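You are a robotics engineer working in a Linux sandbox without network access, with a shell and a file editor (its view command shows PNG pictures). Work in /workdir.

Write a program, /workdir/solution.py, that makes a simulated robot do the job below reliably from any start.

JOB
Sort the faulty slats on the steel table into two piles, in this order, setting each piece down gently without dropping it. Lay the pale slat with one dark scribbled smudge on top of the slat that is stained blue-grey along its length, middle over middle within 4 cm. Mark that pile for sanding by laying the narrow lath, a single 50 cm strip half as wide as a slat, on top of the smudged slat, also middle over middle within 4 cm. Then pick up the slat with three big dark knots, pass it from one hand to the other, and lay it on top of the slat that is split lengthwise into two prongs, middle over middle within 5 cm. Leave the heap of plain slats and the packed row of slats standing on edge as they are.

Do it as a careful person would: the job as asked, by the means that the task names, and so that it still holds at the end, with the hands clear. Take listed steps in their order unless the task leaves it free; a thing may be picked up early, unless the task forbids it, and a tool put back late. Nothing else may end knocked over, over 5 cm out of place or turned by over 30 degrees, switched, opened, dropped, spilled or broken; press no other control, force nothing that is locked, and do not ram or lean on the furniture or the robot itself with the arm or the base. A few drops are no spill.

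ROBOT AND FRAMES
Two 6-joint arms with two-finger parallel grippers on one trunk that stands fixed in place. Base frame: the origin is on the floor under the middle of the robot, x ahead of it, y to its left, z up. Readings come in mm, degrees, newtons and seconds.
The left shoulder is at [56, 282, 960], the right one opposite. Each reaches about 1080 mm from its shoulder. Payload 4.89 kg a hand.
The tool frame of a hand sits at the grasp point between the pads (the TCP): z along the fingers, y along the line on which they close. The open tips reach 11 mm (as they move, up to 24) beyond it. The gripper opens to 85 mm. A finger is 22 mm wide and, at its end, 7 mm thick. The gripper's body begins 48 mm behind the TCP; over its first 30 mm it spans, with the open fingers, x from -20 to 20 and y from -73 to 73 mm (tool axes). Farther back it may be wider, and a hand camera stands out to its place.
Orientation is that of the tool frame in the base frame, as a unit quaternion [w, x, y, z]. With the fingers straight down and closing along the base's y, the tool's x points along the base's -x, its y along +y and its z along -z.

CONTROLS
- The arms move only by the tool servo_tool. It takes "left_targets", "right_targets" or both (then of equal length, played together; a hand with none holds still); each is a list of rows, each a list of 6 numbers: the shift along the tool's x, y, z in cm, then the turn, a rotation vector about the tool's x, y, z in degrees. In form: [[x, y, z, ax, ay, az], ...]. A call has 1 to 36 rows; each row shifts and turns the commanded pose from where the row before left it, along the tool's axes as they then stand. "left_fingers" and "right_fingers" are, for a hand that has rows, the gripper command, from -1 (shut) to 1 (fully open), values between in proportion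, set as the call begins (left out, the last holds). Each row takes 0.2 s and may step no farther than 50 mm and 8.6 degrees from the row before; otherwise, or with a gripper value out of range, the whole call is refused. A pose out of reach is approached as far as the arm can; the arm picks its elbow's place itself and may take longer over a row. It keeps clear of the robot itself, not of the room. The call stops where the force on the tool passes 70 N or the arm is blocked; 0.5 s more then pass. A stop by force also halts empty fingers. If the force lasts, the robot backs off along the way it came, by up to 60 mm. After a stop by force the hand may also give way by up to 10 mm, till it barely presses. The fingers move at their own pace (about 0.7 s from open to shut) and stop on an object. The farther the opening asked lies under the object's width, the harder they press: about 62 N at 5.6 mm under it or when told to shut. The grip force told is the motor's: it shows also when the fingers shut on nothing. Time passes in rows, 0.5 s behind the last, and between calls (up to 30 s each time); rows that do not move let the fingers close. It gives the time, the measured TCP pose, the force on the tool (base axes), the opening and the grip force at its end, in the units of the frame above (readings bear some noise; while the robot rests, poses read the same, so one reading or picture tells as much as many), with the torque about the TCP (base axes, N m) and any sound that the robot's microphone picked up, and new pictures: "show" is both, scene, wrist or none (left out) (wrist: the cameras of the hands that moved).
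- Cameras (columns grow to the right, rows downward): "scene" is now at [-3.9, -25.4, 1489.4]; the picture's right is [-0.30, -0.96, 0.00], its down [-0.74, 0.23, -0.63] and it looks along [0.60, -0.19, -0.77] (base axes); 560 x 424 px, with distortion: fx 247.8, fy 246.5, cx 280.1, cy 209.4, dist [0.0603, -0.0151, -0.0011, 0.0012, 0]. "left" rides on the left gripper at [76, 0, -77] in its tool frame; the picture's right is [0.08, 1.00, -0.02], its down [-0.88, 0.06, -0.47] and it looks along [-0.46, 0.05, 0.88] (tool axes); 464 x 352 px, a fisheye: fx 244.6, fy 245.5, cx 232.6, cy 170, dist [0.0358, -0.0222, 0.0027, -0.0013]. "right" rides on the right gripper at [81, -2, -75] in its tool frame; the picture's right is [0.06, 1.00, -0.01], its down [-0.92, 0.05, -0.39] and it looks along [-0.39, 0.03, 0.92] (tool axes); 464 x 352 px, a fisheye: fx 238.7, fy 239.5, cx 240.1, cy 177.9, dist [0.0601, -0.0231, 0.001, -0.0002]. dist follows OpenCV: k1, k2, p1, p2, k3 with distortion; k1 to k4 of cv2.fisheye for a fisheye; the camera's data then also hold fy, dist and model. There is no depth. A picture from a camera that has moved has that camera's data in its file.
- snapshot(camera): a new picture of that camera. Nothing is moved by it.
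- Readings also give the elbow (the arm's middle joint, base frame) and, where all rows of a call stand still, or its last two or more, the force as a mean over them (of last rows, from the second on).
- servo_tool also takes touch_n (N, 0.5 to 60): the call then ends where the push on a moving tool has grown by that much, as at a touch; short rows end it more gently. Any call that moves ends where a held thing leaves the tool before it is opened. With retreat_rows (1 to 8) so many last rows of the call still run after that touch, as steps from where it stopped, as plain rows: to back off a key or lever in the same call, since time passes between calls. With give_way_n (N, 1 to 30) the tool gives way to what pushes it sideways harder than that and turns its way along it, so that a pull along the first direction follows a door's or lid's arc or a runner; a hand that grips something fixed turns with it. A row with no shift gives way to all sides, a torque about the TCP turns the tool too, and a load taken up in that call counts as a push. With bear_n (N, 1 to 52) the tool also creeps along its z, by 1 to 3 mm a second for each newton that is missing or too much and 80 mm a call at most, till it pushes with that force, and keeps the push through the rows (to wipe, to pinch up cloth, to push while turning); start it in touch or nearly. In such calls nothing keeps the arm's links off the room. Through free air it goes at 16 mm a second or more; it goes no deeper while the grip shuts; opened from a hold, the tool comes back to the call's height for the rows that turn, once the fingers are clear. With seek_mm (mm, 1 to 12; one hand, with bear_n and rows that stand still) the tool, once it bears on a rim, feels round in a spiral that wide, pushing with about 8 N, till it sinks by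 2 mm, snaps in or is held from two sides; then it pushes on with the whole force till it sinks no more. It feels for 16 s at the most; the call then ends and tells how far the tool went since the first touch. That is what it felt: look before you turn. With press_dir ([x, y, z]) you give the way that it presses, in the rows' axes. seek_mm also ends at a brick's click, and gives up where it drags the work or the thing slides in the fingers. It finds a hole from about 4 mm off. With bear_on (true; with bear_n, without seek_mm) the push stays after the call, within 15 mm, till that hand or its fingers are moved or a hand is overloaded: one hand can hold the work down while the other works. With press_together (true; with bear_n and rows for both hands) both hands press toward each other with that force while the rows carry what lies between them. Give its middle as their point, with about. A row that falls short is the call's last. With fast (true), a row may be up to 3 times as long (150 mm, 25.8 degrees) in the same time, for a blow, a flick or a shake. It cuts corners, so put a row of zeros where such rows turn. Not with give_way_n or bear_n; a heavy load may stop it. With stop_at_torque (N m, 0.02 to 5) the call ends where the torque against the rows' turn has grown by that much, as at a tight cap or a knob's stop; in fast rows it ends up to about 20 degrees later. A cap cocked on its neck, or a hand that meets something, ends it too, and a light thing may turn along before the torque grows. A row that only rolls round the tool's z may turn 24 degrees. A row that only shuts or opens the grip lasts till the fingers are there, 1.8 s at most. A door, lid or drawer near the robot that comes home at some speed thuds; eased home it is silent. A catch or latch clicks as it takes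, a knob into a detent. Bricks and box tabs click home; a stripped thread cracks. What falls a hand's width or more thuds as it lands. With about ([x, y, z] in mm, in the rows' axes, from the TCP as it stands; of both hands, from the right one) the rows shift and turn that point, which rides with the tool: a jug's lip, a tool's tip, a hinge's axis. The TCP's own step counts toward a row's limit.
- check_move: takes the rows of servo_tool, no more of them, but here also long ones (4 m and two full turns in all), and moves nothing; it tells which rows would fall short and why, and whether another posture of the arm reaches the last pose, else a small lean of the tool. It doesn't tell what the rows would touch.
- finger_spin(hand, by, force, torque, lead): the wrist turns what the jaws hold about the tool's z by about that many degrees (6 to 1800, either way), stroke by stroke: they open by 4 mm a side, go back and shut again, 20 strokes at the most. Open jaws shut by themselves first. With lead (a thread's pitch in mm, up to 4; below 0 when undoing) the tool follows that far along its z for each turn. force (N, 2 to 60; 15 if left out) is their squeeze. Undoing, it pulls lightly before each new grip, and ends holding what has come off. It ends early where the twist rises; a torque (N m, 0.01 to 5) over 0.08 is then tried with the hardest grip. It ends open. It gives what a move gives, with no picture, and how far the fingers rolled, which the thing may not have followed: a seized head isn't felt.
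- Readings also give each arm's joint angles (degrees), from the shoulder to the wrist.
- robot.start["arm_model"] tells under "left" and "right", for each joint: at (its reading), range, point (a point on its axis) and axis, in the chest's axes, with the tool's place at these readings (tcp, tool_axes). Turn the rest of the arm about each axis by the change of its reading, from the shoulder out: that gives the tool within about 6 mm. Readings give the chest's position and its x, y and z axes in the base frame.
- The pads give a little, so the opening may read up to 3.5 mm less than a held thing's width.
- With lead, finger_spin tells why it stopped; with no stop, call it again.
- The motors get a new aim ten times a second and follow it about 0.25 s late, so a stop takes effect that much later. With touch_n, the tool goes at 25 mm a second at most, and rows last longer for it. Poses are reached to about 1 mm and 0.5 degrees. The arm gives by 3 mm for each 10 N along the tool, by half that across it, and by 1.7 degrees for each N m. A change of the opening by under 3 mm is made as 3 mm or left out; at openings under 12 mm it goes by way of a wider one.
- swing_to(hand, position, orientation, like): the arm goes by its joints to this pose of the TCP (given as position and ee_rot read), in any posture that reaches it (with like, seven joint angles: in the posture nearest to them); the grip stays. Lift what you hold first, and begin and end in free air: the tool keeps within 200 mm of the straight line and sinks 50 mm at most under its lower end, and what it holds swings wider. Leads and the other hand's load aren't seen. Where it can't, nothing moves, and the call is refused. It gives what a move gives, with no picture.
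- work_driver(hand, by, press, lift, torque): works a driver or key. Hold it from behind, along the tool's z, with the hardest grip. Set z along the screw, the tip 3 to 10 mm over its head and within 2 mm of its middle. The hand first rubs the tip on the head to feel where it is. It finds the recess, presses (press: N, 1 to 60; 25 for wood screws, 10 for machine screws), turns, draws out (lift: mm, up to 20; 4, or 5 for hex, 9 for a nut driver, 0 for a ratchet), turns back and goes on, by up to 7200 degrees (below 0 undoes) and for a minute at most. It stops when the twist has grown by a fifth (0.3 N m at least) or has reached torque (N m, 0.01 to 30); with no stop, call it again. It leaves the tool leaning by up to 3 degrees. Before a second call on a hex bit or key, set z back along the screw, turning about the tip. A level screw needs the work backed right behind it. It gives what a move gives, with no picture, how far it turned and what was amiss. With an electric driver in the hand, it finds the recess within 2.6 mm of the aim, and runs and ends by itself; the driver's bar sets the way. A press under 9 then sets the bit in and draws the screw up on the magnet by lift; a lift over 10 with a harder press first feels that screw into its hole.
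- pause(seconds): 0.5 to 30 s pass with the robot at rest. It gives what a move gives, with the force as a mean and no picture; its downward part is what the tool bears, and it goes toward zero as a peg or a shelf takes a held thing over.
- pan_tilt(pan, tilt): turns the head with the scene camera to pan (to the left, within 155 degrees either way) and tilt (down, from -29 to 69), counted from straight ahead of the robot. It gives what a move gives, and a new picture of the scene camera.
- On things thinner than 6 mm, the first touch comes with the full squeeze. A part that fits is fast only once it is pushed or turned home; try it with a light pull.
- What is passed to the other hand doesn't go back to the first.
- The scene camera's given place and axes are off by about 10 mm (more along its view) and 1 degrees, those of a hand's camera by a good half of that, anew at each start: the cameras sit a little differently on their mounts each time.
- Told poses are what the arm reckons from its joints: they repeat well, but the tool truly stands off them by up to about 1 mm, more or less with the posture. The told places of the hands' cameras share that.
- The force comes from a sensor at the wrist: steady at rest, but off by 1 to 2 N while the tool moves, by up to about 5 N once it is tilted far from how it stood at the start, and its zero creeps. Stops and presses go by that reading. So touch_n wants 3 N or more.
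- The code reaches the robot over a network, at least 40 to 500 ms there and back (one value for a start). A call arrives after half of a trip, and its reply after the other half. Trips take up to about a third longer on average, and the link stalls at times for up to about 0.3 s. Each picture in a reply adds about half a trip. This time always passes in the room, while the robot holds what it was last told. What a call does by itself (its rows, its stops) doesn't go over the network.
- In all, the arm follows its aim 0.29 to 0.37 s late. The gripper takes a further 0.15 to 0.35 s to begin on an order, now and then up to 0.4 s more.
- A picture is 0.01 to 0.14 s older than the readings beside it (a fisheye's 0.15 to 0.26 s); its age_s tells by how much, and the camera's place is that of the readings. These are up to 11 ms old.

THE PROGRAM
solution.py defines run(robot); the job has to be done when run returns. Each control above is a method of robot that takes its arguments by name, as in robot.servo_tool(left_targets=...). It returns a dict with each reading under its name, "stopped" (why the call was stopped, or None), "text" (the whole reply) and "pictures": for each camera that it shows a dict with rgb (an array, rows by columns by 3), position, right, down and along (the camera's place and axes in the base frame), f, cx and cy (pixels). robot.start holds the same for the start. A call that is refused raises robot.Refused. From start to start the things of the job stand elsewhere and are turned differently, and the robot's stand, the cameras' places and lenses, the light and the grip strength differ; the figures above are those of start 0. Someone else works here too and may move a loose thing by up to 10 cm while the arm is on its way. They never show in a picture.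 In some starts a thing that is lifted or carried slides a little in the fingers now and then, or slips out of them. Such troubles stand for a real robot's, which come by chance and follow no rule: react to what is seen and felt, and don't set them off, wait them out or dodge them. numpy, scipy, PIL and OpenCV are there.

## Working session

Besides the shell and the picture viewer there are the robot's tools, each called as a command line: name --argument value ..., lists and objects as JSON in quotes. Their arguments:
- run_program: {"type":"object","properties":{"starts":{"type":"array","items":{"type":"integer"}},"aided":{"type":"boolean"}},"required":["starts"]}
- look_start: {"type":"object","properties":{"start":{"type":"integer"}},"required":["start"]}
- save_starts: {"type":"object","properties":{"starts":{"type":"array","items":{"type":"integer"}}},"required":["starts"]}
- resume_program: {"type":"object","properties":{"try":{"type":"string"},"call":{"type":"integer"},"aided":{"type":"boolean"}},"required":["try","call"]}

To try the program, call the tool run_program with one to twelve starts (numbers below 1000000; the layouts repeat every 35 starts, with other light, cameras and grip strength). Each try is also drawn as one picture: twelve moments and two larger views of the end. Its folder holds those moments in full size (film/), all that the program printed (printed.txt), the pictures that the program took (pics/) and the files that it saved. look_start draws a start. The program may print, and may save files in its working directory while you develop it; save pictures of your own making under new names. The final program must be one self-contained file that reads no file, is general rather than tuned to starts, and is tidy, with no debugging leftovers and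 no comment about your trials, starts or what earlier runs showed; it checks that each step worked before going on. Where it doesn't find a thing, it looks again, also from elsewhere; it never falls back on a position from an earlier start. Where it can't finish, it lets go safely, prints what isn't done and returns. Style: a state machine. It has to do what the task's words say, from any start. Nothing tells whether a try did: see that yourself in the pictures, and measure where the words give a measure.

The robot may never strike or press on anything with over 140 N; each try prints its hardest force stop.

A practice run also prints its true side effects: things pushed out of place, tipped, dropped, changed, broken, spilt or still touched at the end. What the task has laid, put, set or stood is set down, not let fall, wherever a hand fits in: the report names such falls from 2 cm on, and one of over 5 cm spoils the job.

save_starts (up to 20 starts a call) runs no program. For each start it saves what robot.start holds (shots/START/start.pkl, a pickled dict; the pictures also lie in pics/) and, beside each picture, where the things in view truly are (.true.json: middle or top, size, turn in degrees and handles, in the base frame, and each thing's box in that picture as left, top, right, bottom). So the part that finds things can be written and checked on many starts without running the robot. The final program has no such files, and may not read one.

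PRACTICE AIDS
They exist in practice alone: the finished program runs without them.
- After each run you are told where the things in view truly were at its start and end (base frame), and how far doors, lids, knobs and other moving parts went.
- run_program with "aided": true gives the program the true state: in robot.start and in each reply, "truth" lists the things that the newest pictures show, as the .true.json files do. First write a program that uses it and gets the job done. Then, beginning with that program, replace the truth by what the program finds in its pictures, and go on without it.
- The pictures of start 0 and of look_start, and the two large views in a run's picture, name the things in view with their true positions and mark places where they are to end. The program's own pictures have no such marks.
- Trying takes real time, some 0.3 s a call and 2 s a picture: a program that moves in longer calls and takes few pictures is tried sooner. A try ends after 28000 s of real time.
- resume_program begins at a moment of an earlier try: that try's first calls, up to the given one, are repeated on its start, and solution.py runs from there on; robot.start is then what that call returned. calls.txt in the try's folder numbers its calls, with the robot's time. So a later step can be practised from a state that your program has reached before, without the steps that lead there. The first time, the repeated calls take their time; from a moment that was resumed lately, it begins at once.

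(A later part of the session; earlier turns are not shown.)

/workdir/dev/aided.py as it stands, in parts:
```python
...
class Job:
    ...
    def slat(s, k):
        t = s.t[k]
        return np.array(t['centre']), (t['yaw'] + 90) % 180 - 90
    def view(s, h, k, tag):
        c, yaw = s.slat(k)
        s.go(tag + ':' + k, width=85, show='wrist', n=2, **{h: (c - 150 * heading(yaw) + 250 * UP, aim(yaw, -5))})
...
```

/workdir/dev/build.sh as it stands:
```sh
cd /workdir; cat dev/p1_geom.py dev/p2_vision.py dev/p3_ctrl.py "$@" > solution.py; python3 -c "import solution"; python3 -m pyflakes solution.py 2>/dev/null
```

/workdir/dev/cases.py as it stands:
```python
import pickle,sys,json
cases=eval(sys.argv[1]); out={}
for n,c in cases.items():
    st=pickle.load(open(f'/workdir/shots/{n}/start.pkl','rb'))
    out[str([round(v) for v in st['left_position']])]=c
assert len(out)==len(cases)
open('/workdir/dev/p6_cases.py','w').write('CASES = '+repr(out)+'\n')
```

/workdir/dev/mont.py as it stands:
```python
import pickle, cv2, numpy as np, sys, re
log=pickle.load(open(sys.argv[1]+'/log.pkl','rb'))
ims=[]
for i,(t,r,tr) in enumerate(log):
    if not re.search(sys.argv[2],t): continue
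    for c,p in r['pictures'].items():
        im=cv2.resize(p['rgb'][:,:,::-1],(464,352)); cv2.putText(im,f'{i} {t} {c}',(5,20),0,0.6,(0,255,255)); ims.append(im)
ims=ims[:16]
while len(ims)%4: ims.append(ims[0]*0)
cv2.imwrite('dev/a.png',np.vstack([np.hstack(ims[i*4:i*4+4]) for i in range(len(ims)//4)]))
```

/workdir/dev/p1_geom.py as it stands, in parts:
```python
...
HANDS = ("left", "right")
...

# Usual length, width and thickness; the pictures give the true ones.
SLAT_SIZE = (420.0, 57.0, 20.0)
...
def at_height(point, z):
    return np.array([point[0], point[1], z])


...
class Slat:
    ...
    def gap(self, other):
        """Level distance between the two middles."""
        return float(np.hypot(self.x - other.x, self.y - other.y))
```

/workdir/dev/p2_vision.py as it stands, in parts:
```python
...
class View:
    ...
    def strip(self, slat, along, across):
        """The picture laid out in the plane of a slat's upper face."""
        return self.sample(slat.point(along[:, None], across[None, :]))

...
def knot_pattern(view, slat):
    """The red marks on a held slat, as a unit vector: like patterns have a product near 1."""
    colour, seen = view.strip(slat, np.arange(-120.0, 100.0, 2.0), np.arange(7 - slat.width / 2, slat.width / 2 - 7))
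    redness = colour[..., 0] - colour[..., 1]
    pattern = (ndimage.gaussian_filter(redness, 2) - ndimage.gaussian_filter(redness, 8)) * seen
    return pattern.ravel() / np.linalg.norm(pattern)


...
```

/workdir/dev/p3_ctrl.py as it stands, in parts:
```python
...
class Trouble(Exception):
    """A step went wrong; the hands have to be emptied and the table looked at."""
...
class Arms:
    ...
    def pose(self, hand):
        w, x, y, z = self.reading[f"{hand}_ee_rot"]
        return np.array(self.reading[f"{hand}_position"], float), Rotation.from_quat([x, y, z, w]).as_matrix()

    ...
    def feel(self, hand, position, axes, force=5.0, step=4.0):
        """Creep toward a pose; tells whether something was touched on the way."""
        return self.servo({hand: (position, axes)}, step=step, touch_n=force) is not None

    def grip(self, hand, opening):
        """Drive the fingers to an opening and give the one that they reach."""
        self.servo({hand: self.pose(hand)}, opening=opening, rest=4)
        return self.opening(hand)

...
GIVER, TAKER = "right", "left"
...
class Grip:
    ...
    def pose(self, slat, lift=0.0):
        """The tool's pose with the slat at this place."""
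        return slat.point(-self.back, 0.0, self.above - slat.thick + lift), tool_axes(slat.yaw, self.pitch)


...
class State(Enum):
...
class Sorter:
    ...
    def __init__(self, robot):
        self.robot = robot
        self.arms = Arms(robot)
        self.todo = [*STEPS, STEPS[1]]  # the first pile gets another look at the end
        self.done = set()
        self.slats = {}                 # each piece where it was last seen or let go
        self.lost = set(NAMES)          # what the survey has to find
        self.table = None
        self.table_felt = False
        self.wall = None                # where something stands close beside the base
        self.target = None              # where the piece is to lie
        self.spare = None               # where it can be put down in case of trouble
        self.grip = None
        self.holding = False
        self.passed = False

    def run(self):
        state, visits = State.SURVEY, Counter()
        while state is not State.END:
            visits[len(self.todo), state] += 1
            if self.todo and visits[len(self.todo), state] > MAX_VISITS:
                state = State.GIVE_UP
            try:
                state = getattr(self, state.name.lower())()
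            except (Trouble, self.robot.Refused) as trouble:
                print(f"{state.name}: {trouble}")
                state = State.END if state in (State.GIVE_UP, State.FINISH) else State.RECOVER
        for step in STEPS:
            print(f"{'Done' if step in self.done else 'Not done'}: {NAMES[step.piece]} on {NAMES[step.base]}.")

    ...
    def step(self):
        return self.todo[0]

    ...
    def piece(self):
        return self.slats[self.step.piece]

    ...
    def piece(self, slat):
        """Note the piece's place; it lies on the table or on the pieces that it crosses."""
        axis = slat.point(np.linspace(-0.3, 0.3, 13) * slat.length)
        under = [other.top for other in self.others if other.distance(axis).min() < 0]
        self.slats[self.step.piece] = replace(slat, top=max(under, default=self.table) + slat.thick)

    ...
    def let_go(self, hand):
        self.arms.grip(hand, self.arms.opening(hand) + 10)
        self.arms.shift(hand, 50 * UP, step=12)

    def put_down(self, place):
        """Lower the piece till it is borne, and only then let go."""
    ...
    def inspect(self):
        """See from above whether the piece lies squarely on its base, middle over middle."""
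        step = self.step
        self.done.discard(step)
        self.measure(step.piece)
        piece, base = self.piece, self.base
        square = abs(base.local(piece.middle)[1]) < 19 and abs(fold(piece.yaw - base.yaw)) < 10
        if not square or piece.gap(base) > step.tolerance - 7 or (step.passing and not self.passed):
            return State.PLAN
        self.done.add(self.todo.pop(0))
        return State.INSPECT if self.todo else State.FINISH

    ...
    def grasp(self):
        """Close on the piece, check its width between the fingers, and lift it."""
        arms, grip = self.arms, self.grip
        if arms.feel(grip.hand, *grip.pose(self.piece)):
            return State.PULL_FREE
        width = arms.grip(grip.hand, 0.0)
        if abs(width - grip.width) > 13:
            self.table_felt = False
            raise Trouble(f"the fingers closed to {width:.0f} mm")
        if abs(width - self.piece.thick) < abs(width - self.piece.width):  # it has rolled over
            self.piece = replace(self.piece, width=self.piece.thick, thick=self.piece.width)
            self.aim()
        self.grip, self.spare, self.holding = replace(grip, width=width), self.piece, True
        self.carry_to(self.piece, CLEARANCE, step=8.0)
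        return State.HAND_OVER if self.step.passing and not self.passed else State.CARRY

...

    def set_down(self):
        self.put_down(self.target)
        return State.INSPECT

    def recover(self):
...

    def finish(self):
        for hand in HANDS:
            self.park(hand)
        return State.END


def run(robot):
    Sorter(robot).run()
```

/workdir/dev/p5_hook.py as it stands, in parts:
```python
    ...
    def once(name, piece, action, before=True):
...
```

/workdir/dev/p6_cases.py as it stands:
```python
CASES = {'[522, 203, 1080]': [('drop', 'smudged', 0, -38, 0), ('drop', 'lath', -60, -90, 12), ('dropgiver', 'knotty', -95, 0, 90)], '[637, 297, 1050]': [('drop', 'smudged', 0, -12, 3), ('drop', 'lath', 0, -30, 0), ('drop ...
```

View /workdir/runs/012_start3/film.png

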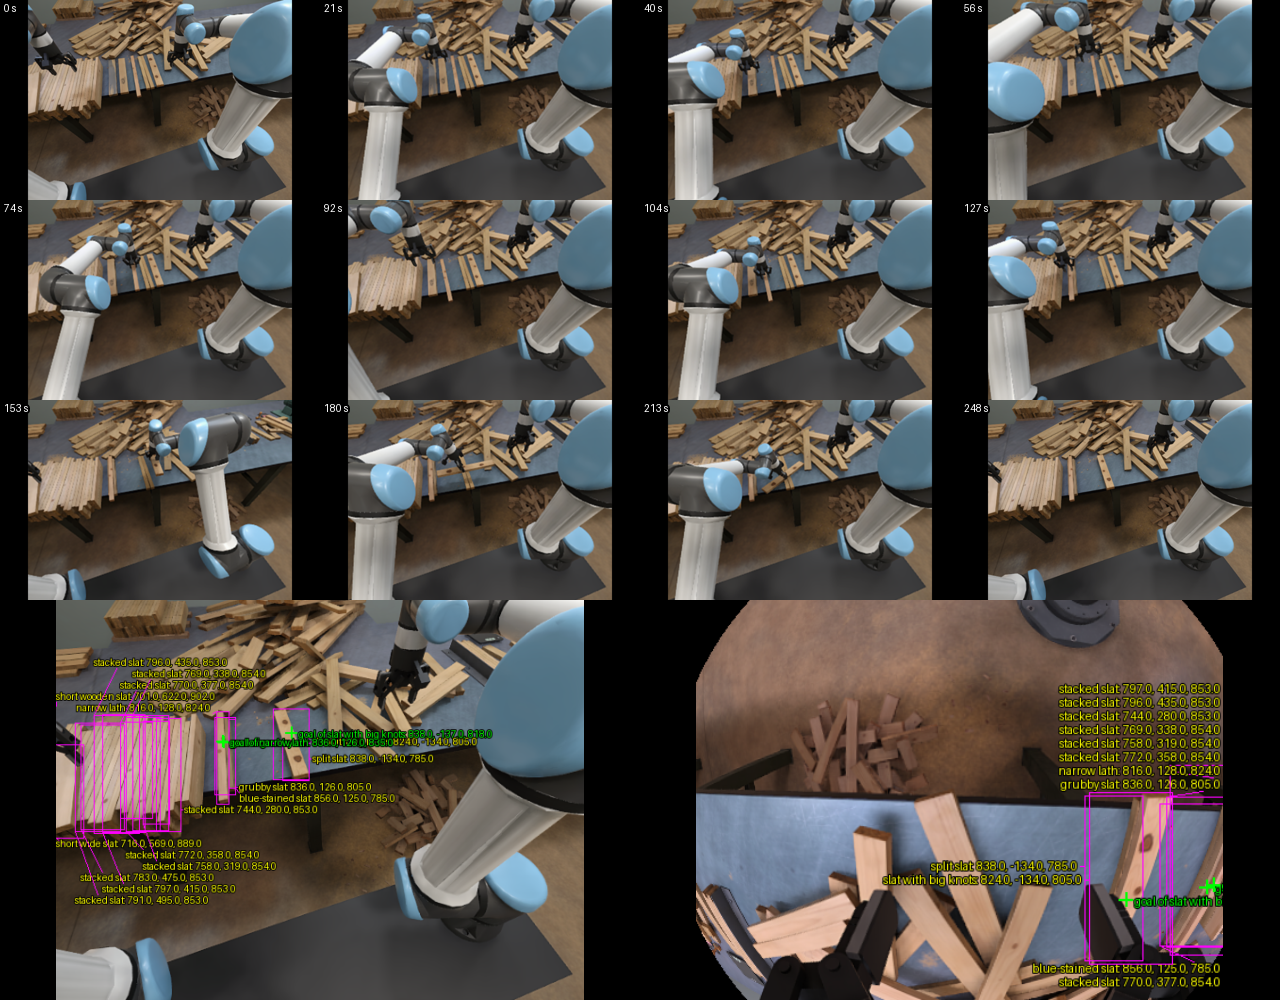

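```bash
cd /workdir && grep "^--" runs/012_start3/trace.txt | cut -c1-230; python3 dev/mont.py runs/012_start3 "inspect"
```

```text
-- survey table None  
-- inspect table 778.0 {'split': [841.6, -135.3, 798.0, -0.4], 'blue': [858.0, 126.2, 798.0, -2.2], 'smudged': [851.9, 45.9, 798.0, -2.9], 'lath': [832.9, -51.2, 797.0, -3.1], 'knotty': [848.1, -218.7, 798.0, -2.4]} 
-- plan table 778.0  
-- approach table 778.0 {'split': [841.6, -135.3, 798.0, -0.4], 'blue': [853.1, 125.7, 798.0, -2.7], 'smudged': [845.3, 43.6, 798.0, -3.4], 'lath': [832.9, -51.2, 797.0, -3.1], 'knotty': [848.1, -218.7, 798.0, -2.4]} Grip(hand='le
-- feel_table table 778.0  
-- grasp table 775.5  
-- recover table 775.5  
-- inspect table 775.5 {'split': [841.6, -135.3, 795.5, -0.4], 'blue': [853.1, 125.7, 795.5, -2.7], 'smudged': [834.3, 114.9, 815.5, 0.3], 'lath': [832.9, -51.2, 794.5, -3.1], 'knotty': [848.1, -218.7, 795.5, -2.4]} 
-- inspect table 775.5 {'split': [841.6, -135.3, 795.5, -0.4], 'blue': [853.1, 125.7, 795.5, -2.7], 'smudged': [833.4, 127.0, 815.5, -1.9], 'lath': [832.9, -51.2, 794.5, -3.1], 'knotty': [848.1, -218.7, 795.5, -2.4]} 
-- plan table 775.5  
-- approach table 775.5 {'split': [841.6, -135.3, 795.5, -0.4], 'blue': [853.1, 125.7, 795.5, -2.7], 'smudged': [834.3, 127.8, 815.5, -1.6], 'lath': [826.5, -51.5, 794.5, -3.4], 'knotty': [848.1, -218.7, 795.5, -2.4]} Grip(hand='l
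-- grasp table 775.5  
-- recover table 775.5  
-- inspect table 775.5 {'split': [841.6, -135.3, 795.5, -0.4], 'blue': [853.1, 125.7, 795.5, -2.7], 'smudged': [834.3, 127.8, 815.5, -1.6], 'lath': [812.0, 98.2, 814.5, -1.7], 'knotty': [848.1, -218.7, 795.5, -2.4]} 
-- plan table 775.5  
-- approach table 775.5 {'split': [841.6, -135.3, 795.5, -0.4], 'blue': [853.1, 125.7, 795.5, -2.7], 'smudged': [834.0, 127.3, 815.5, -1.8], 'lath': [803.8, 28.8, 794.5, 0.8], 'knotty': [848.1, -218.7, 795.5, -2.4]} Grip(hand='lef
-- grasp table 775.5  
-- carry table 775.5  
-- set_down table 775.5 {'split': [841.6, -135.3, 795.5, -0.4], 'blue': [853.1, 125.7, 795.5, -2.7], 'smudged': [834.0, 127.3, 815.5, -1.8], 'lath': [803.8, 28.7, 794.5, 0.8], 'knotty': [848.1, -218.7, 795.5, -2.4]} 
-- inspect table 775.5 {'split': [841.6, -135.3, 795.5, -0.4], 'blue': [853.1, 125.7, 795.5, -2.7], 'smudged': [834.0, 127.3, 815.5, -1.8], 'lath': [813.1, 127.9, 834.5, -1.8], 'knotty': [848.1, -218.7, 795.5, -2.4]} 
-- inspect table 775.5 {'split': [841.6, -135.3, 795.5, -0.4], 'blue': [853.1, 125.7, 795.5, -2.7], 'smudged': [834.0, 127.3, 815.5, -1.8], 'lath': [809.1, 130.1, 834.5, -1.8], 'knotty': [848.1, -218.7, 795.5, -2.4]} 
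-- plan table 775.5  
-- approach table 775.5 {'split': [843.0, -135.2, 795.5, -0.6], 'blue': [853.1, 125.7, 795.5, -2.7], 'smudged': [834.0, 127.3, 815.5, -1.8], 'lath': [809.1, 130.1, 834.5, -1.8], 'knotty': [848.5, -219.0, 795.5, -2.3]} Grip(hand='r
-- grasp table 775.5  
-- hand_over table 775.5  
-- recover table 775.5  
-- inspect table 775.5 {'split': [843.0, -135.2, 795.5, -0.6], 'blue': [853.1, 125.7, 795.5, -2.7], 'smudged': [834.0, 127.3, 815.5, -1.8], 'lath': [809.1, 130.1, 834.5, -1.8], 'knotty': [768.8, -133.8, 815.5, -55.7]} 
-- plan table 775.5  
-- approach table 775.5 {'split': [843.0, -135.2, 795.5, -0.6], 'blue': [853.1, 125.7, 795.5, -2.7], 'smudged': [834.0, 127.3, 815.5, -1.8], 'lath': [809.1, 130.1, 834.5, -1.8], 'knotty': [762.4, -121.9, 815.5, -56.5]} Grip(hand='
-- grasp table 775.5  
-- carry table 775.5  
-- set_down table 775.5 {'split': [843.0, -135.2, 795.5, -0.6], 'blue': [853.1, 125.7, 795.5, -2.7], 'smudged': [834.0, 127.3, 815.5, -1.8], 'lath': [809.1, 130.1, 834.5, -1.8], 'knotty': [762.4, -121.9, 815.5, -56.5]} 
-- inspect table 775.5 {'split': [843.0, -135.2, 795.5, -0.6], 'blue': [853.1, 125.7, 795.5, -2.7], 'smudged': [834.0, 127.3, 815.5, -1.8], 'lath': [809.1, 130.1, 834.5, -1.8], 'knotty': [829.0, -135.0, 815.5, -0.6]} 
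-- inspect table 775.5 {'split': [843.0, -135.2, 795.5, -0.6], 'blue': [853.1, 125.7, 795.5, -2.7], 'smudged': [834.0, 127.3, 815.5, -1.8], 'lath': [809.1, 130.1, 834.5, -1.8], 'knotty': [827.4, -132.6, 815.5, -0.2]} 
-- finish table 775.5 {'split': [843.0, -135.2, 795.5, -0.6], 'blue': [853.1, 125.7, 795.5, -2.7], 'smudged': [834.0, 127.3, 815.5, -1.8], 'lath': [809.1, 130.1, 834.5, -1.8], 'knotty': [827.4, -132.6, 815.5, -0.2]} 
```

```bash
cd /workdir && python3 - <<'E'
p='dev/p3_ctrl.py'; s=open(p).read()
def rep(a,b):
    global s
    assert s.count(a)==1,(a,s.count(a))
    s=s.replace(a,b)
rep('''        self.done = set()
''','''        self.laid = set()               # steps whose piece was set down on its base
        self.done = set()               # those of them that were then seen to be right
''')
rep('''        if not square or piece.gap(base) > step.tolerance - 7 or (step.passing and not self.passed):
''','''        if step not in self.laid or not square or piece.gap(base) > step.tolerance - 7:
''')
rep('''        self.grip, self.spare, self.holding = replace(grip, width=width), self.piece, True
''','''        self.grip, self.spare, self.holding = replace(grip, width=width), self.piece, True
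        self.laid.discard(self.step)
''')
rep('''        self.put_down(self.target)
        return''','''        self.put_down(self.target)
        self.laid.add(self.step)
        return''')
open(p,'w').write(s)
p='dev/p5_hook.py'; s=open(p).read()
s+='''        if what == 'trouble':   # a state raises Trouble once, at its beginning
            def act(c=c): raise Trouble('injected')
            once(c[2], piece, act)
        if what == 'nopass':    # the taker misses once
            f0 = arms.grip; fired0 = []
            def g0(hand, opening):
                w = f0(hand, opening)
                if tap.state == 'hand_over' and hand == TAKER and not fired0:
                    fired0.append(1); return 0.0
                return w
            arms.grip = g0
        if what == 'blind':     # a piece is never recognised
            def ident(view, slat, f=identify, piece=piece):
                k = f(view, slat); return None if k == piece else k
            globals()['identify'] = ident
'''
open(p,'w').write(s)
E
python3 dev/cases.py "{7:[('trouble','smudged','set_down'),('trouble','lath','carry'),('nopass','knotty')],8:[('drop','smudged',0,0,0),('drop','lath',0,0,0),('trouble','knotty','set_down')],5:[('slide','lath',-55),('drop','knotty',0,0,0)],9:[('blind','blue')]}"; sh dev/build.sh dev/p4_log.py dev/p5_hook.py dev/p6_cases.py
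```

```text
(no output)
```

run_program --starts '[7,8,5,9]' --aided true

```text
start 7: the program ran to its end; ended at 322 s after 172 calls; force stops 0; side effects: none; picture: runs/013_start7/film.png
truly, at the start (base frame, mm): grubby slat middle [847.0, 78.0, 786.0], turned -5.0 degrees; blue-stained slat middle [844.0, 173.0, 783.0], turned 0.0 degrees; narrow lath middle [830.0, 1.0, 784.0], turned -2.0 degrees; slat with big knots middle [845.0, -186.0, 783.0], turned 2.0 degrees; split slat middle [834.0, -85.0, 785.0], turned 3.0 degrees; stacked slat middle [736.0, 332.0, 851.0], turned -2.0 degrees; stacked slat middle [749.0, 292.0, 852.0], turned -2.0 degrees; stacked slat middle [754.0, 311.0, 852.0], turned -2.0 degrees; stacked slat middle [749.0, 371.0, 852.0], turned -2.0 degrees; stacked slat middle [763.0, 351.0, 852.0], turned -2.0 degrees; stacked slat middle [759.0, 391.0, 852.0], turned -2.0 degrees; stacked slat middle [773.0, 272.0, 851.0], turned -2.0 degrees; stacked slat middle [762.0, 410.0, 852.0], turned -2.0 degrees; stacked slat middle [759.0, 430.0, 852.0], turned -2.0 degrees; stacked slat middle [753.0, 331.0, 799.0], turned -2.0 degrees; stacked slat middle [772.0, 310.0, 799.0], turned -2.0 degrees
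truly, at the end (base frame, mm): grubby slat middle [825.0, 174.0, 803.0], turned 0.0 degrees; blue-stained slat middle [844.0, 172.0, 783.0], turned 0.0 degrees; narrow lath middle [806.0, 174.0, 822.0], turned 0.0 degrees; slat with big knots middle [819.0, -93.0, 804.0], turned -178.0 degrees; split slat middle [835.0, -86.0, 785.0], turned 3.0 degrees; stacked slat middle [749.0, 371.0, 852.0], turned -2.0 degrees; stacked slat middle [736.0, 332.0, 851.0], turned -2.0 degrees; stacked slat middle [759.0, 430.0, 852.0], turned -2.0 degrees; stacked slat middle [759.0, 391.0, 852.0], turned -2.0 degrees; stacked slat middle [762.0, 410.0, 852.0], turned -2.0 degrees; short wide slat middle [699.0, 619.0, 887.0], turned 11.0 degrees; stacked slat middle [763.0, 351.0, 852.0], turned -2.0 degrees; stacked slat middle [754.0, 311.0, 852.0], turned -2.0 degrees; stacked slat middle [749.0, 292.0, 852.0], turned -2.0 degrees; stacked slat middle [785.0, 468.0, 852.0], turned -2.0 degrees; stacked slat middle [783.0, 488.0, 851.0], turned -2.0 degrees
CASE [('trouble', 'smudged', 'set_down'), ('trouble', 'lath', 'carry'), ('nopass', 'knotty')]
SET_DOWN: injected
CARRY: injected
HAND_OVER: the taking hand has no hold on the slat
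Done: the smudged slat on the blue-stained slat.
Done: the lath on the smudged slat.
Done: the slat with three knots on the split slat.

start 8: the program ran to its end; ended at 288 s after 153 calls; force stops 0; side effects: none; picture: runs/013_start8/film.png
truly, at the start (base frame, mm): grubby slat middle [857.0, 103.0, 789.0], turned 3.0 degrees; blue-stained slat middle [862.0, 208.0, 787.0], turned 1.0 degrees; narrow lath middle [846.0, 25.0, 788.0], turned 2.0 degrees; slat with big knots middle [881.0, -147.0, 787.0], turned 6.0 degrees; split slat middle [864.0, -50.0, 788.0], turned 2.0 degrees; stacked slat middle [730.0, 350.0, 855.0], turned 2.0 degrees; stacked slat middle [746.0, 311.0, 856.0], turned 2.0 degrees; stacked slat middle [750.0, 330.0, 855.0], turned 2.0 degrees; stacked slat middle [741.0, 390.0, 855.0], turned 2.0 degrees; stacked slat middle [757.0, 371.0, 855.0], turned 2.0 degrees; stacked slat middle [771.0, 292.0, 855.0], turned 2.0 degrees; stacked slat middle [750.0, 410.0, 855.0], turned 2.0 degrees; stacked slat middle [751.0, 430.0, 856.0], turned 2.0 degrees; stacked slat middle [748.0, 350.0, 803.0], turned 2.0 degrees; stacked slat middle [747.0, 449.0, 856.0], turned 2.0 degrees; stacked slat middle [769.0, 331.0, 803.0], turned 2.0 degrees
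truly, at the end (base frame, mm): grubby slat middle [844.0, 203.0, 807.0], turned 1.0 degrees; blue-stained slat middle [862.0, 208.0, 787.0], turned 1.0 degrees; narrow lath middle [824.0, 202.0, 828.0], turned 1.0 degrees; slat with big knots middle [851.0, -53.0, 808.0], turned -179.0 degrees; split slat middle [864.0, -50.0, 788.0], turned 2.0 degrees; stacked slat middle [741.0, 390.0, 855.0], turned 2.0 degrees; stacked slat middle [730.0, 350.0, 855.0], turned 2.0 degrees; stacked slat middle [747.0, 449.0, 856.0], turned 2.0 degrees; stacked slat middle [750.0, 410.0, 855.0], turned 2.0 degrees; stacked slat middle [751.0, 430.0, 856.0], turned 2.0 degrees; stacked slat middle [757.0, 371.0, 855.0], turned 2.0 degrees; short wide slat middle [675.0, 634.0, 891.0], turned 15.0 degrees; stacked slat middle [750.0, 330.0, 855.0], turned 2.0 degrees; stacked slat middle [746.0, 311.0, 856.0], turned 2.0 degrees; stacked slat middle [771.0, 489.0, 855.0], turned 2.0 degrees; stacked slat middle [767.0, 509.0, 855.0], turned 2.0 degrees
CASE [('drop', 'smudged', 0, 0, 0), ('drop', 'lath', 0, 0, 0), ('trouble', 'knotty', 'set_down')]
CARRY: the smudged slat has slipped out of the fingers
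CARRY: the lath has slipped out of the fingers
SET_DOWN: injected
Done: the smudged slat on the blue-stained slat.
Done: the lath on the smudged slat.
Done: the slat with three knots on the split slat.

start 5: the program ran to its end; ended at 301 s after 173 calls; force stops 0; side effects: slat knotty was dropped, not set down; picture: runs/013_start5/film.png
truly, at the start (base frame, mm): grubby slat middle [872.0, 34.0, 792.0], turned -3.0 degrees; blue-stained slat middle [880.0, 117.0, 790.0], turned -1.0 degrees; narrow lath middle [851.0, -63.0, 791.0], turned -2.0 degrees; slat with big knots middle [860.0, -237.0, 790.0], turned -3.0 degrees; split slat middle [862.0, -152.0, 790.0], turned -4.0 degrees; stacked slat middle [772.0, 229.0, 859.0], turned -2.0 degrees; stacked slat middle [759.0, 269.0, 858.0], turned -2.0 degrees; stacked slat middle [777.0, 249.0, 858.0], turned -2.0 degrees; stacked slat middle [796.0, 209.0, 858.0], turned -2.0 degrees; stacked slat middle [772.0, 309.0, 858.0], turned -2.0 degrees; stacked slat middle [787.0, 288.0, 858.0], turned -2.0 degrees; stacked slat middle [798.0, 209.0, 806.0], turned -2.0 degrees; stacked slat middle [776.0, 269.0, 806.0], turned -2.0 degrees; wooden slat middle [892.0, -434.0, 799.0], turned 17.0 degrees; stacked slat middle [783.0, 328.0, 858.0], turned -2.0 degrees; stacked slat middle [796.0, 248.0, 806.0], turned -2.0 degrees
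truly, at the end (base frame, mm): grubby slat middle [861.0, 116.0, 810.0], turned -1.0 degrees; blue-stained slat middle [881.0, 117.0, 790.0], turned -1.0 degrees; narrow lath middle [896.0, 115.0, 832.0], turned -1.0 degrees; slat with big knots middle [847.0, -155.0, 810.0], turned 174.0 degrees; split slat middle [862.0, -151.0, 790.0], turned -6.0 degrees; short wide slat middle [724.0, 557.0, 893.0], turned 11.0 degrees; short wooden slat middle [709.0, 610.0, 906.0], turned 11.0 degrees; stacked slat middle [783.0, 367.0, 858.0], turned -2.0 degrees; stacked slat middle [785.0, 348.0, 858.0], turned -2.0 degrees; stacked slat middle [793.0, 465.0, 857.0], turned -2.0 degrees; stacked slat middle [772.0, 309.0, 858.0], turned -2.0 degrees; stacked slat middle [783.0, 328.0, 858.0], turned -2.0 degrees; stacked slat middle [807.0, 425.0, 858.0], turned -2.0 degrees; stacked slat middle [809.0, 405.0, 858.0], turned -2.0 degrees; stacked slat middle [759.0, 269.0, 858.0], turned -2.0 degrees; stacked slat middle [800.0, 485.0, 857.0], turned -2.0 degrees
CASE [('slide', 'lath', -55), ('drop', 'knotty', 0, 0, 0)]
INSPECT: the lath isn't where it was
INSPECT: the lath isn't where it was
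Not found: the lath.
CARRY: the slat with three knots has slipped out of the fingers
Done: the smudged slat on the blue-stained slat.
Not done: the lath on the smudged slat.
Done: the slat with three knots on the split slat.

start 9: the program ran to its end; ended at 115 s after 63 calls; force stops 0; side effects: none; picture: runs/013_start9/film.png
truly, at the start (base frame, mm): grubby slat middle [842.0, 138.0, 797.0], turned 2.0 degrees; blue-stained slat middle [821.0, 245.0, 795.0], turned 3.0 degrees; narrow lath middle [820.0, 61.0, 796.0], turned 4.0 degrees; slat with big knots middle [812.0, -137.0, 795.0], turned -172.0 degrees; split slat middle [833.0, -27.0, 796.0], turned 9.0 degrees; stacked slat middle [708.0, 341.0, 864.0], turned 4.0 degrees; stacked slat middle [690.0, 379.0, 863.0], turned 4.0 degrees; stacked slat middle [711.0, 361.0, 863.0], turned 4.0 degrees; stacked slat middle [734.0, 324.0, 863.0], turned 4.0 degrees; stacked slat middle [716.0, 401.0, 863.0], turned 4.0 degrees; stacked slat middle [699.0, 420.0, 863.0], turned 4.0 degrees; stacked slat middle [736.0, 324.0, 811.0], turned 4.0 degrees; stacked slat middle [708.0, 381.0, 811.0], turned 4.0 degrees; stacked slat middle [707.0, 440.0, 864.0], turned 4.0 degrees; stacked slat middle [729.0, 362.0, 811.0], turned 4.0 degrees; stacked slat middle [742.0, 344.0, 811.0], turned 4.0 degrees
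truly, at the end (base frame, mm): grubby slat middle [842.0, 138.0, 797.0], turned 2.0 degrees; blue-stained slat middle [821.0, 245.0, 795.0], turned 3.0 degrees; narrow lath middle [820.0, 61.0, 796.0], turned 4.0 degrees; slat with big knots middle [821.0, -30.0, 816.0], turned 9.0 degrees; split slat middle [833.0, -27.0, 796.0], turned 9.0 degrees; stacked slat middle [690.0, 379.0, 863.0], turned 4.0 degrees; stacked slat middle [699.0, 420.0, 863.0], turned 4.0 degrees; stacked slat middle [707.0, 440.0, 864.0], turned 4.0 degrees; stacked slat middle [708.0, 460.0, 864.0], turned 4.0 degrees; stacked slat middle [703.0, 479.0, 864.0], turned 4.0 degrees; stacked slat middle [716.0, 401.0, 863.0], turned 4.0 degrees; stacked slat middle [711.0, 361.0, 863.0], turned 4.0 degrees; stacked slat middle [708.0, 341.0, 864.0], turned 4.0 degrees; stacked slat middle [724.0, 520.0, 863.0], turned 4.0 degrees; stacked slat middle [738.0, 501.0, 863.0], turned 4.0 degrees; stacked slat middle [734.0, 324.0, 863.0], turned 4.0 degrees
CASE [('blind', 'blue')]
Not found: the blue-stained slat.
Not done: the smudged slat on the blue-stained slat.
Not done: the lath on the smudged slat.
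Done: the slat with three knots on the split slat.
```

```bash
cd /workdir && python3 - <<'E'
p='dev/p3_ctrl.py'; s=open(p).read()
def rep(a,b):
    global s
    assert s.count(a)==1,(a,s.count(a))
    s=s.replace(a,b)
rep('''                state = State.END if state in (State.GIVE_UP, State.FINISH) else State.RECOVER
''','''                state = {State.GIVE_UP: State.FINISH, State.FINISH: State.END}.get(state, State.RECOVER)
''')
rep('''    def finish(self):
        for hand in HANDS:
''','''    def finish(self):
        """Leave both hands clear; what is still held is lowered onto whatever lies below."""
        if self.holding:
            position, axes = self.arms.pose(self.grip.hand)
            self.arms.feel(self.grip.hand, at_height(position, self.table), axes)
            self.let_go(self.grip.hand)
        for hand in HANDS:
''')
rep('''    def set_down(self):
''','''    def set_down(self):
        """Lay the piece on its base; a look from above then has to confirm it."""
''')
open(p,'w').write(s)
p='dev/p1_geom.py'; s=open(p).read()
rep("# Usual length, width and thickness; the pictures give the true ones.","# Usual length, width and thickness; the fits allow for some percent either way.")
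open(p,'w').write(s)
p='dev/p2_vision.py'; s=open(p).read()
rep('''    colour, seen = view.strip(slat, np.arange(-120.0, 100.0, 2.0), np.arange(7 - slat.width / 2, slat.width / 2 - 7))
''','''    inside = slat.width / 2 - 7
    colour, seen = view.strip(slat, np.arange(-120.0, 100.0, 2.0), np.arange(-inside, inside))
''')
open(p,'w').write(s)
E
sh dev/build.sh; wc solution.py; awk 'length>120{print FILENAME": "FNR": "length}' solution.py; grep -n "open(\|pickle\|truth\|import" solution.py
python3 - <<'E'
import ast,re,collections
src=open('/workdir/solution.py').read(); t=ast.parse(src)
names=[n.name for n in ast.walk(t) if isinstance(n,(ast.FunctionDef,ast.ClassDef))]
names+=[x.id for n in t.body if isinstance(n,ast.Assign) for x in ast.walk(n.targets[0]) if isinstance(x,ast.Name)]
names+=[a.asname or a.name for n in t.body if isinstance(n,(ast.Import,ast.ImportFrom)) for a in n.names]
used=collections.Counter([n.id for n in ast.walk(t) if isinstance(n,ast.Name) and isinstance(n.ctx,ast.Load)]+[n.attr for n in ast.walk(t) if isinstance(n,ast.Attribute)])
print('unused:',[n for n in names if not used[n] and not used[n.upper()]])
E
```

```text
 1003  5358 45883 solution.py
7:from collections import Counter
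8:from copy import copy
9:from dataclasses import dataclass, replace
10:from enum import Enum, auto
11:from itertools import combinations, product
13:import cv2
14:import numpy as np
15:from scipy import ndimage
16:from scipy.spatial.transform import Rotation
unused: ['__init__', '__init__', '__init__']
```

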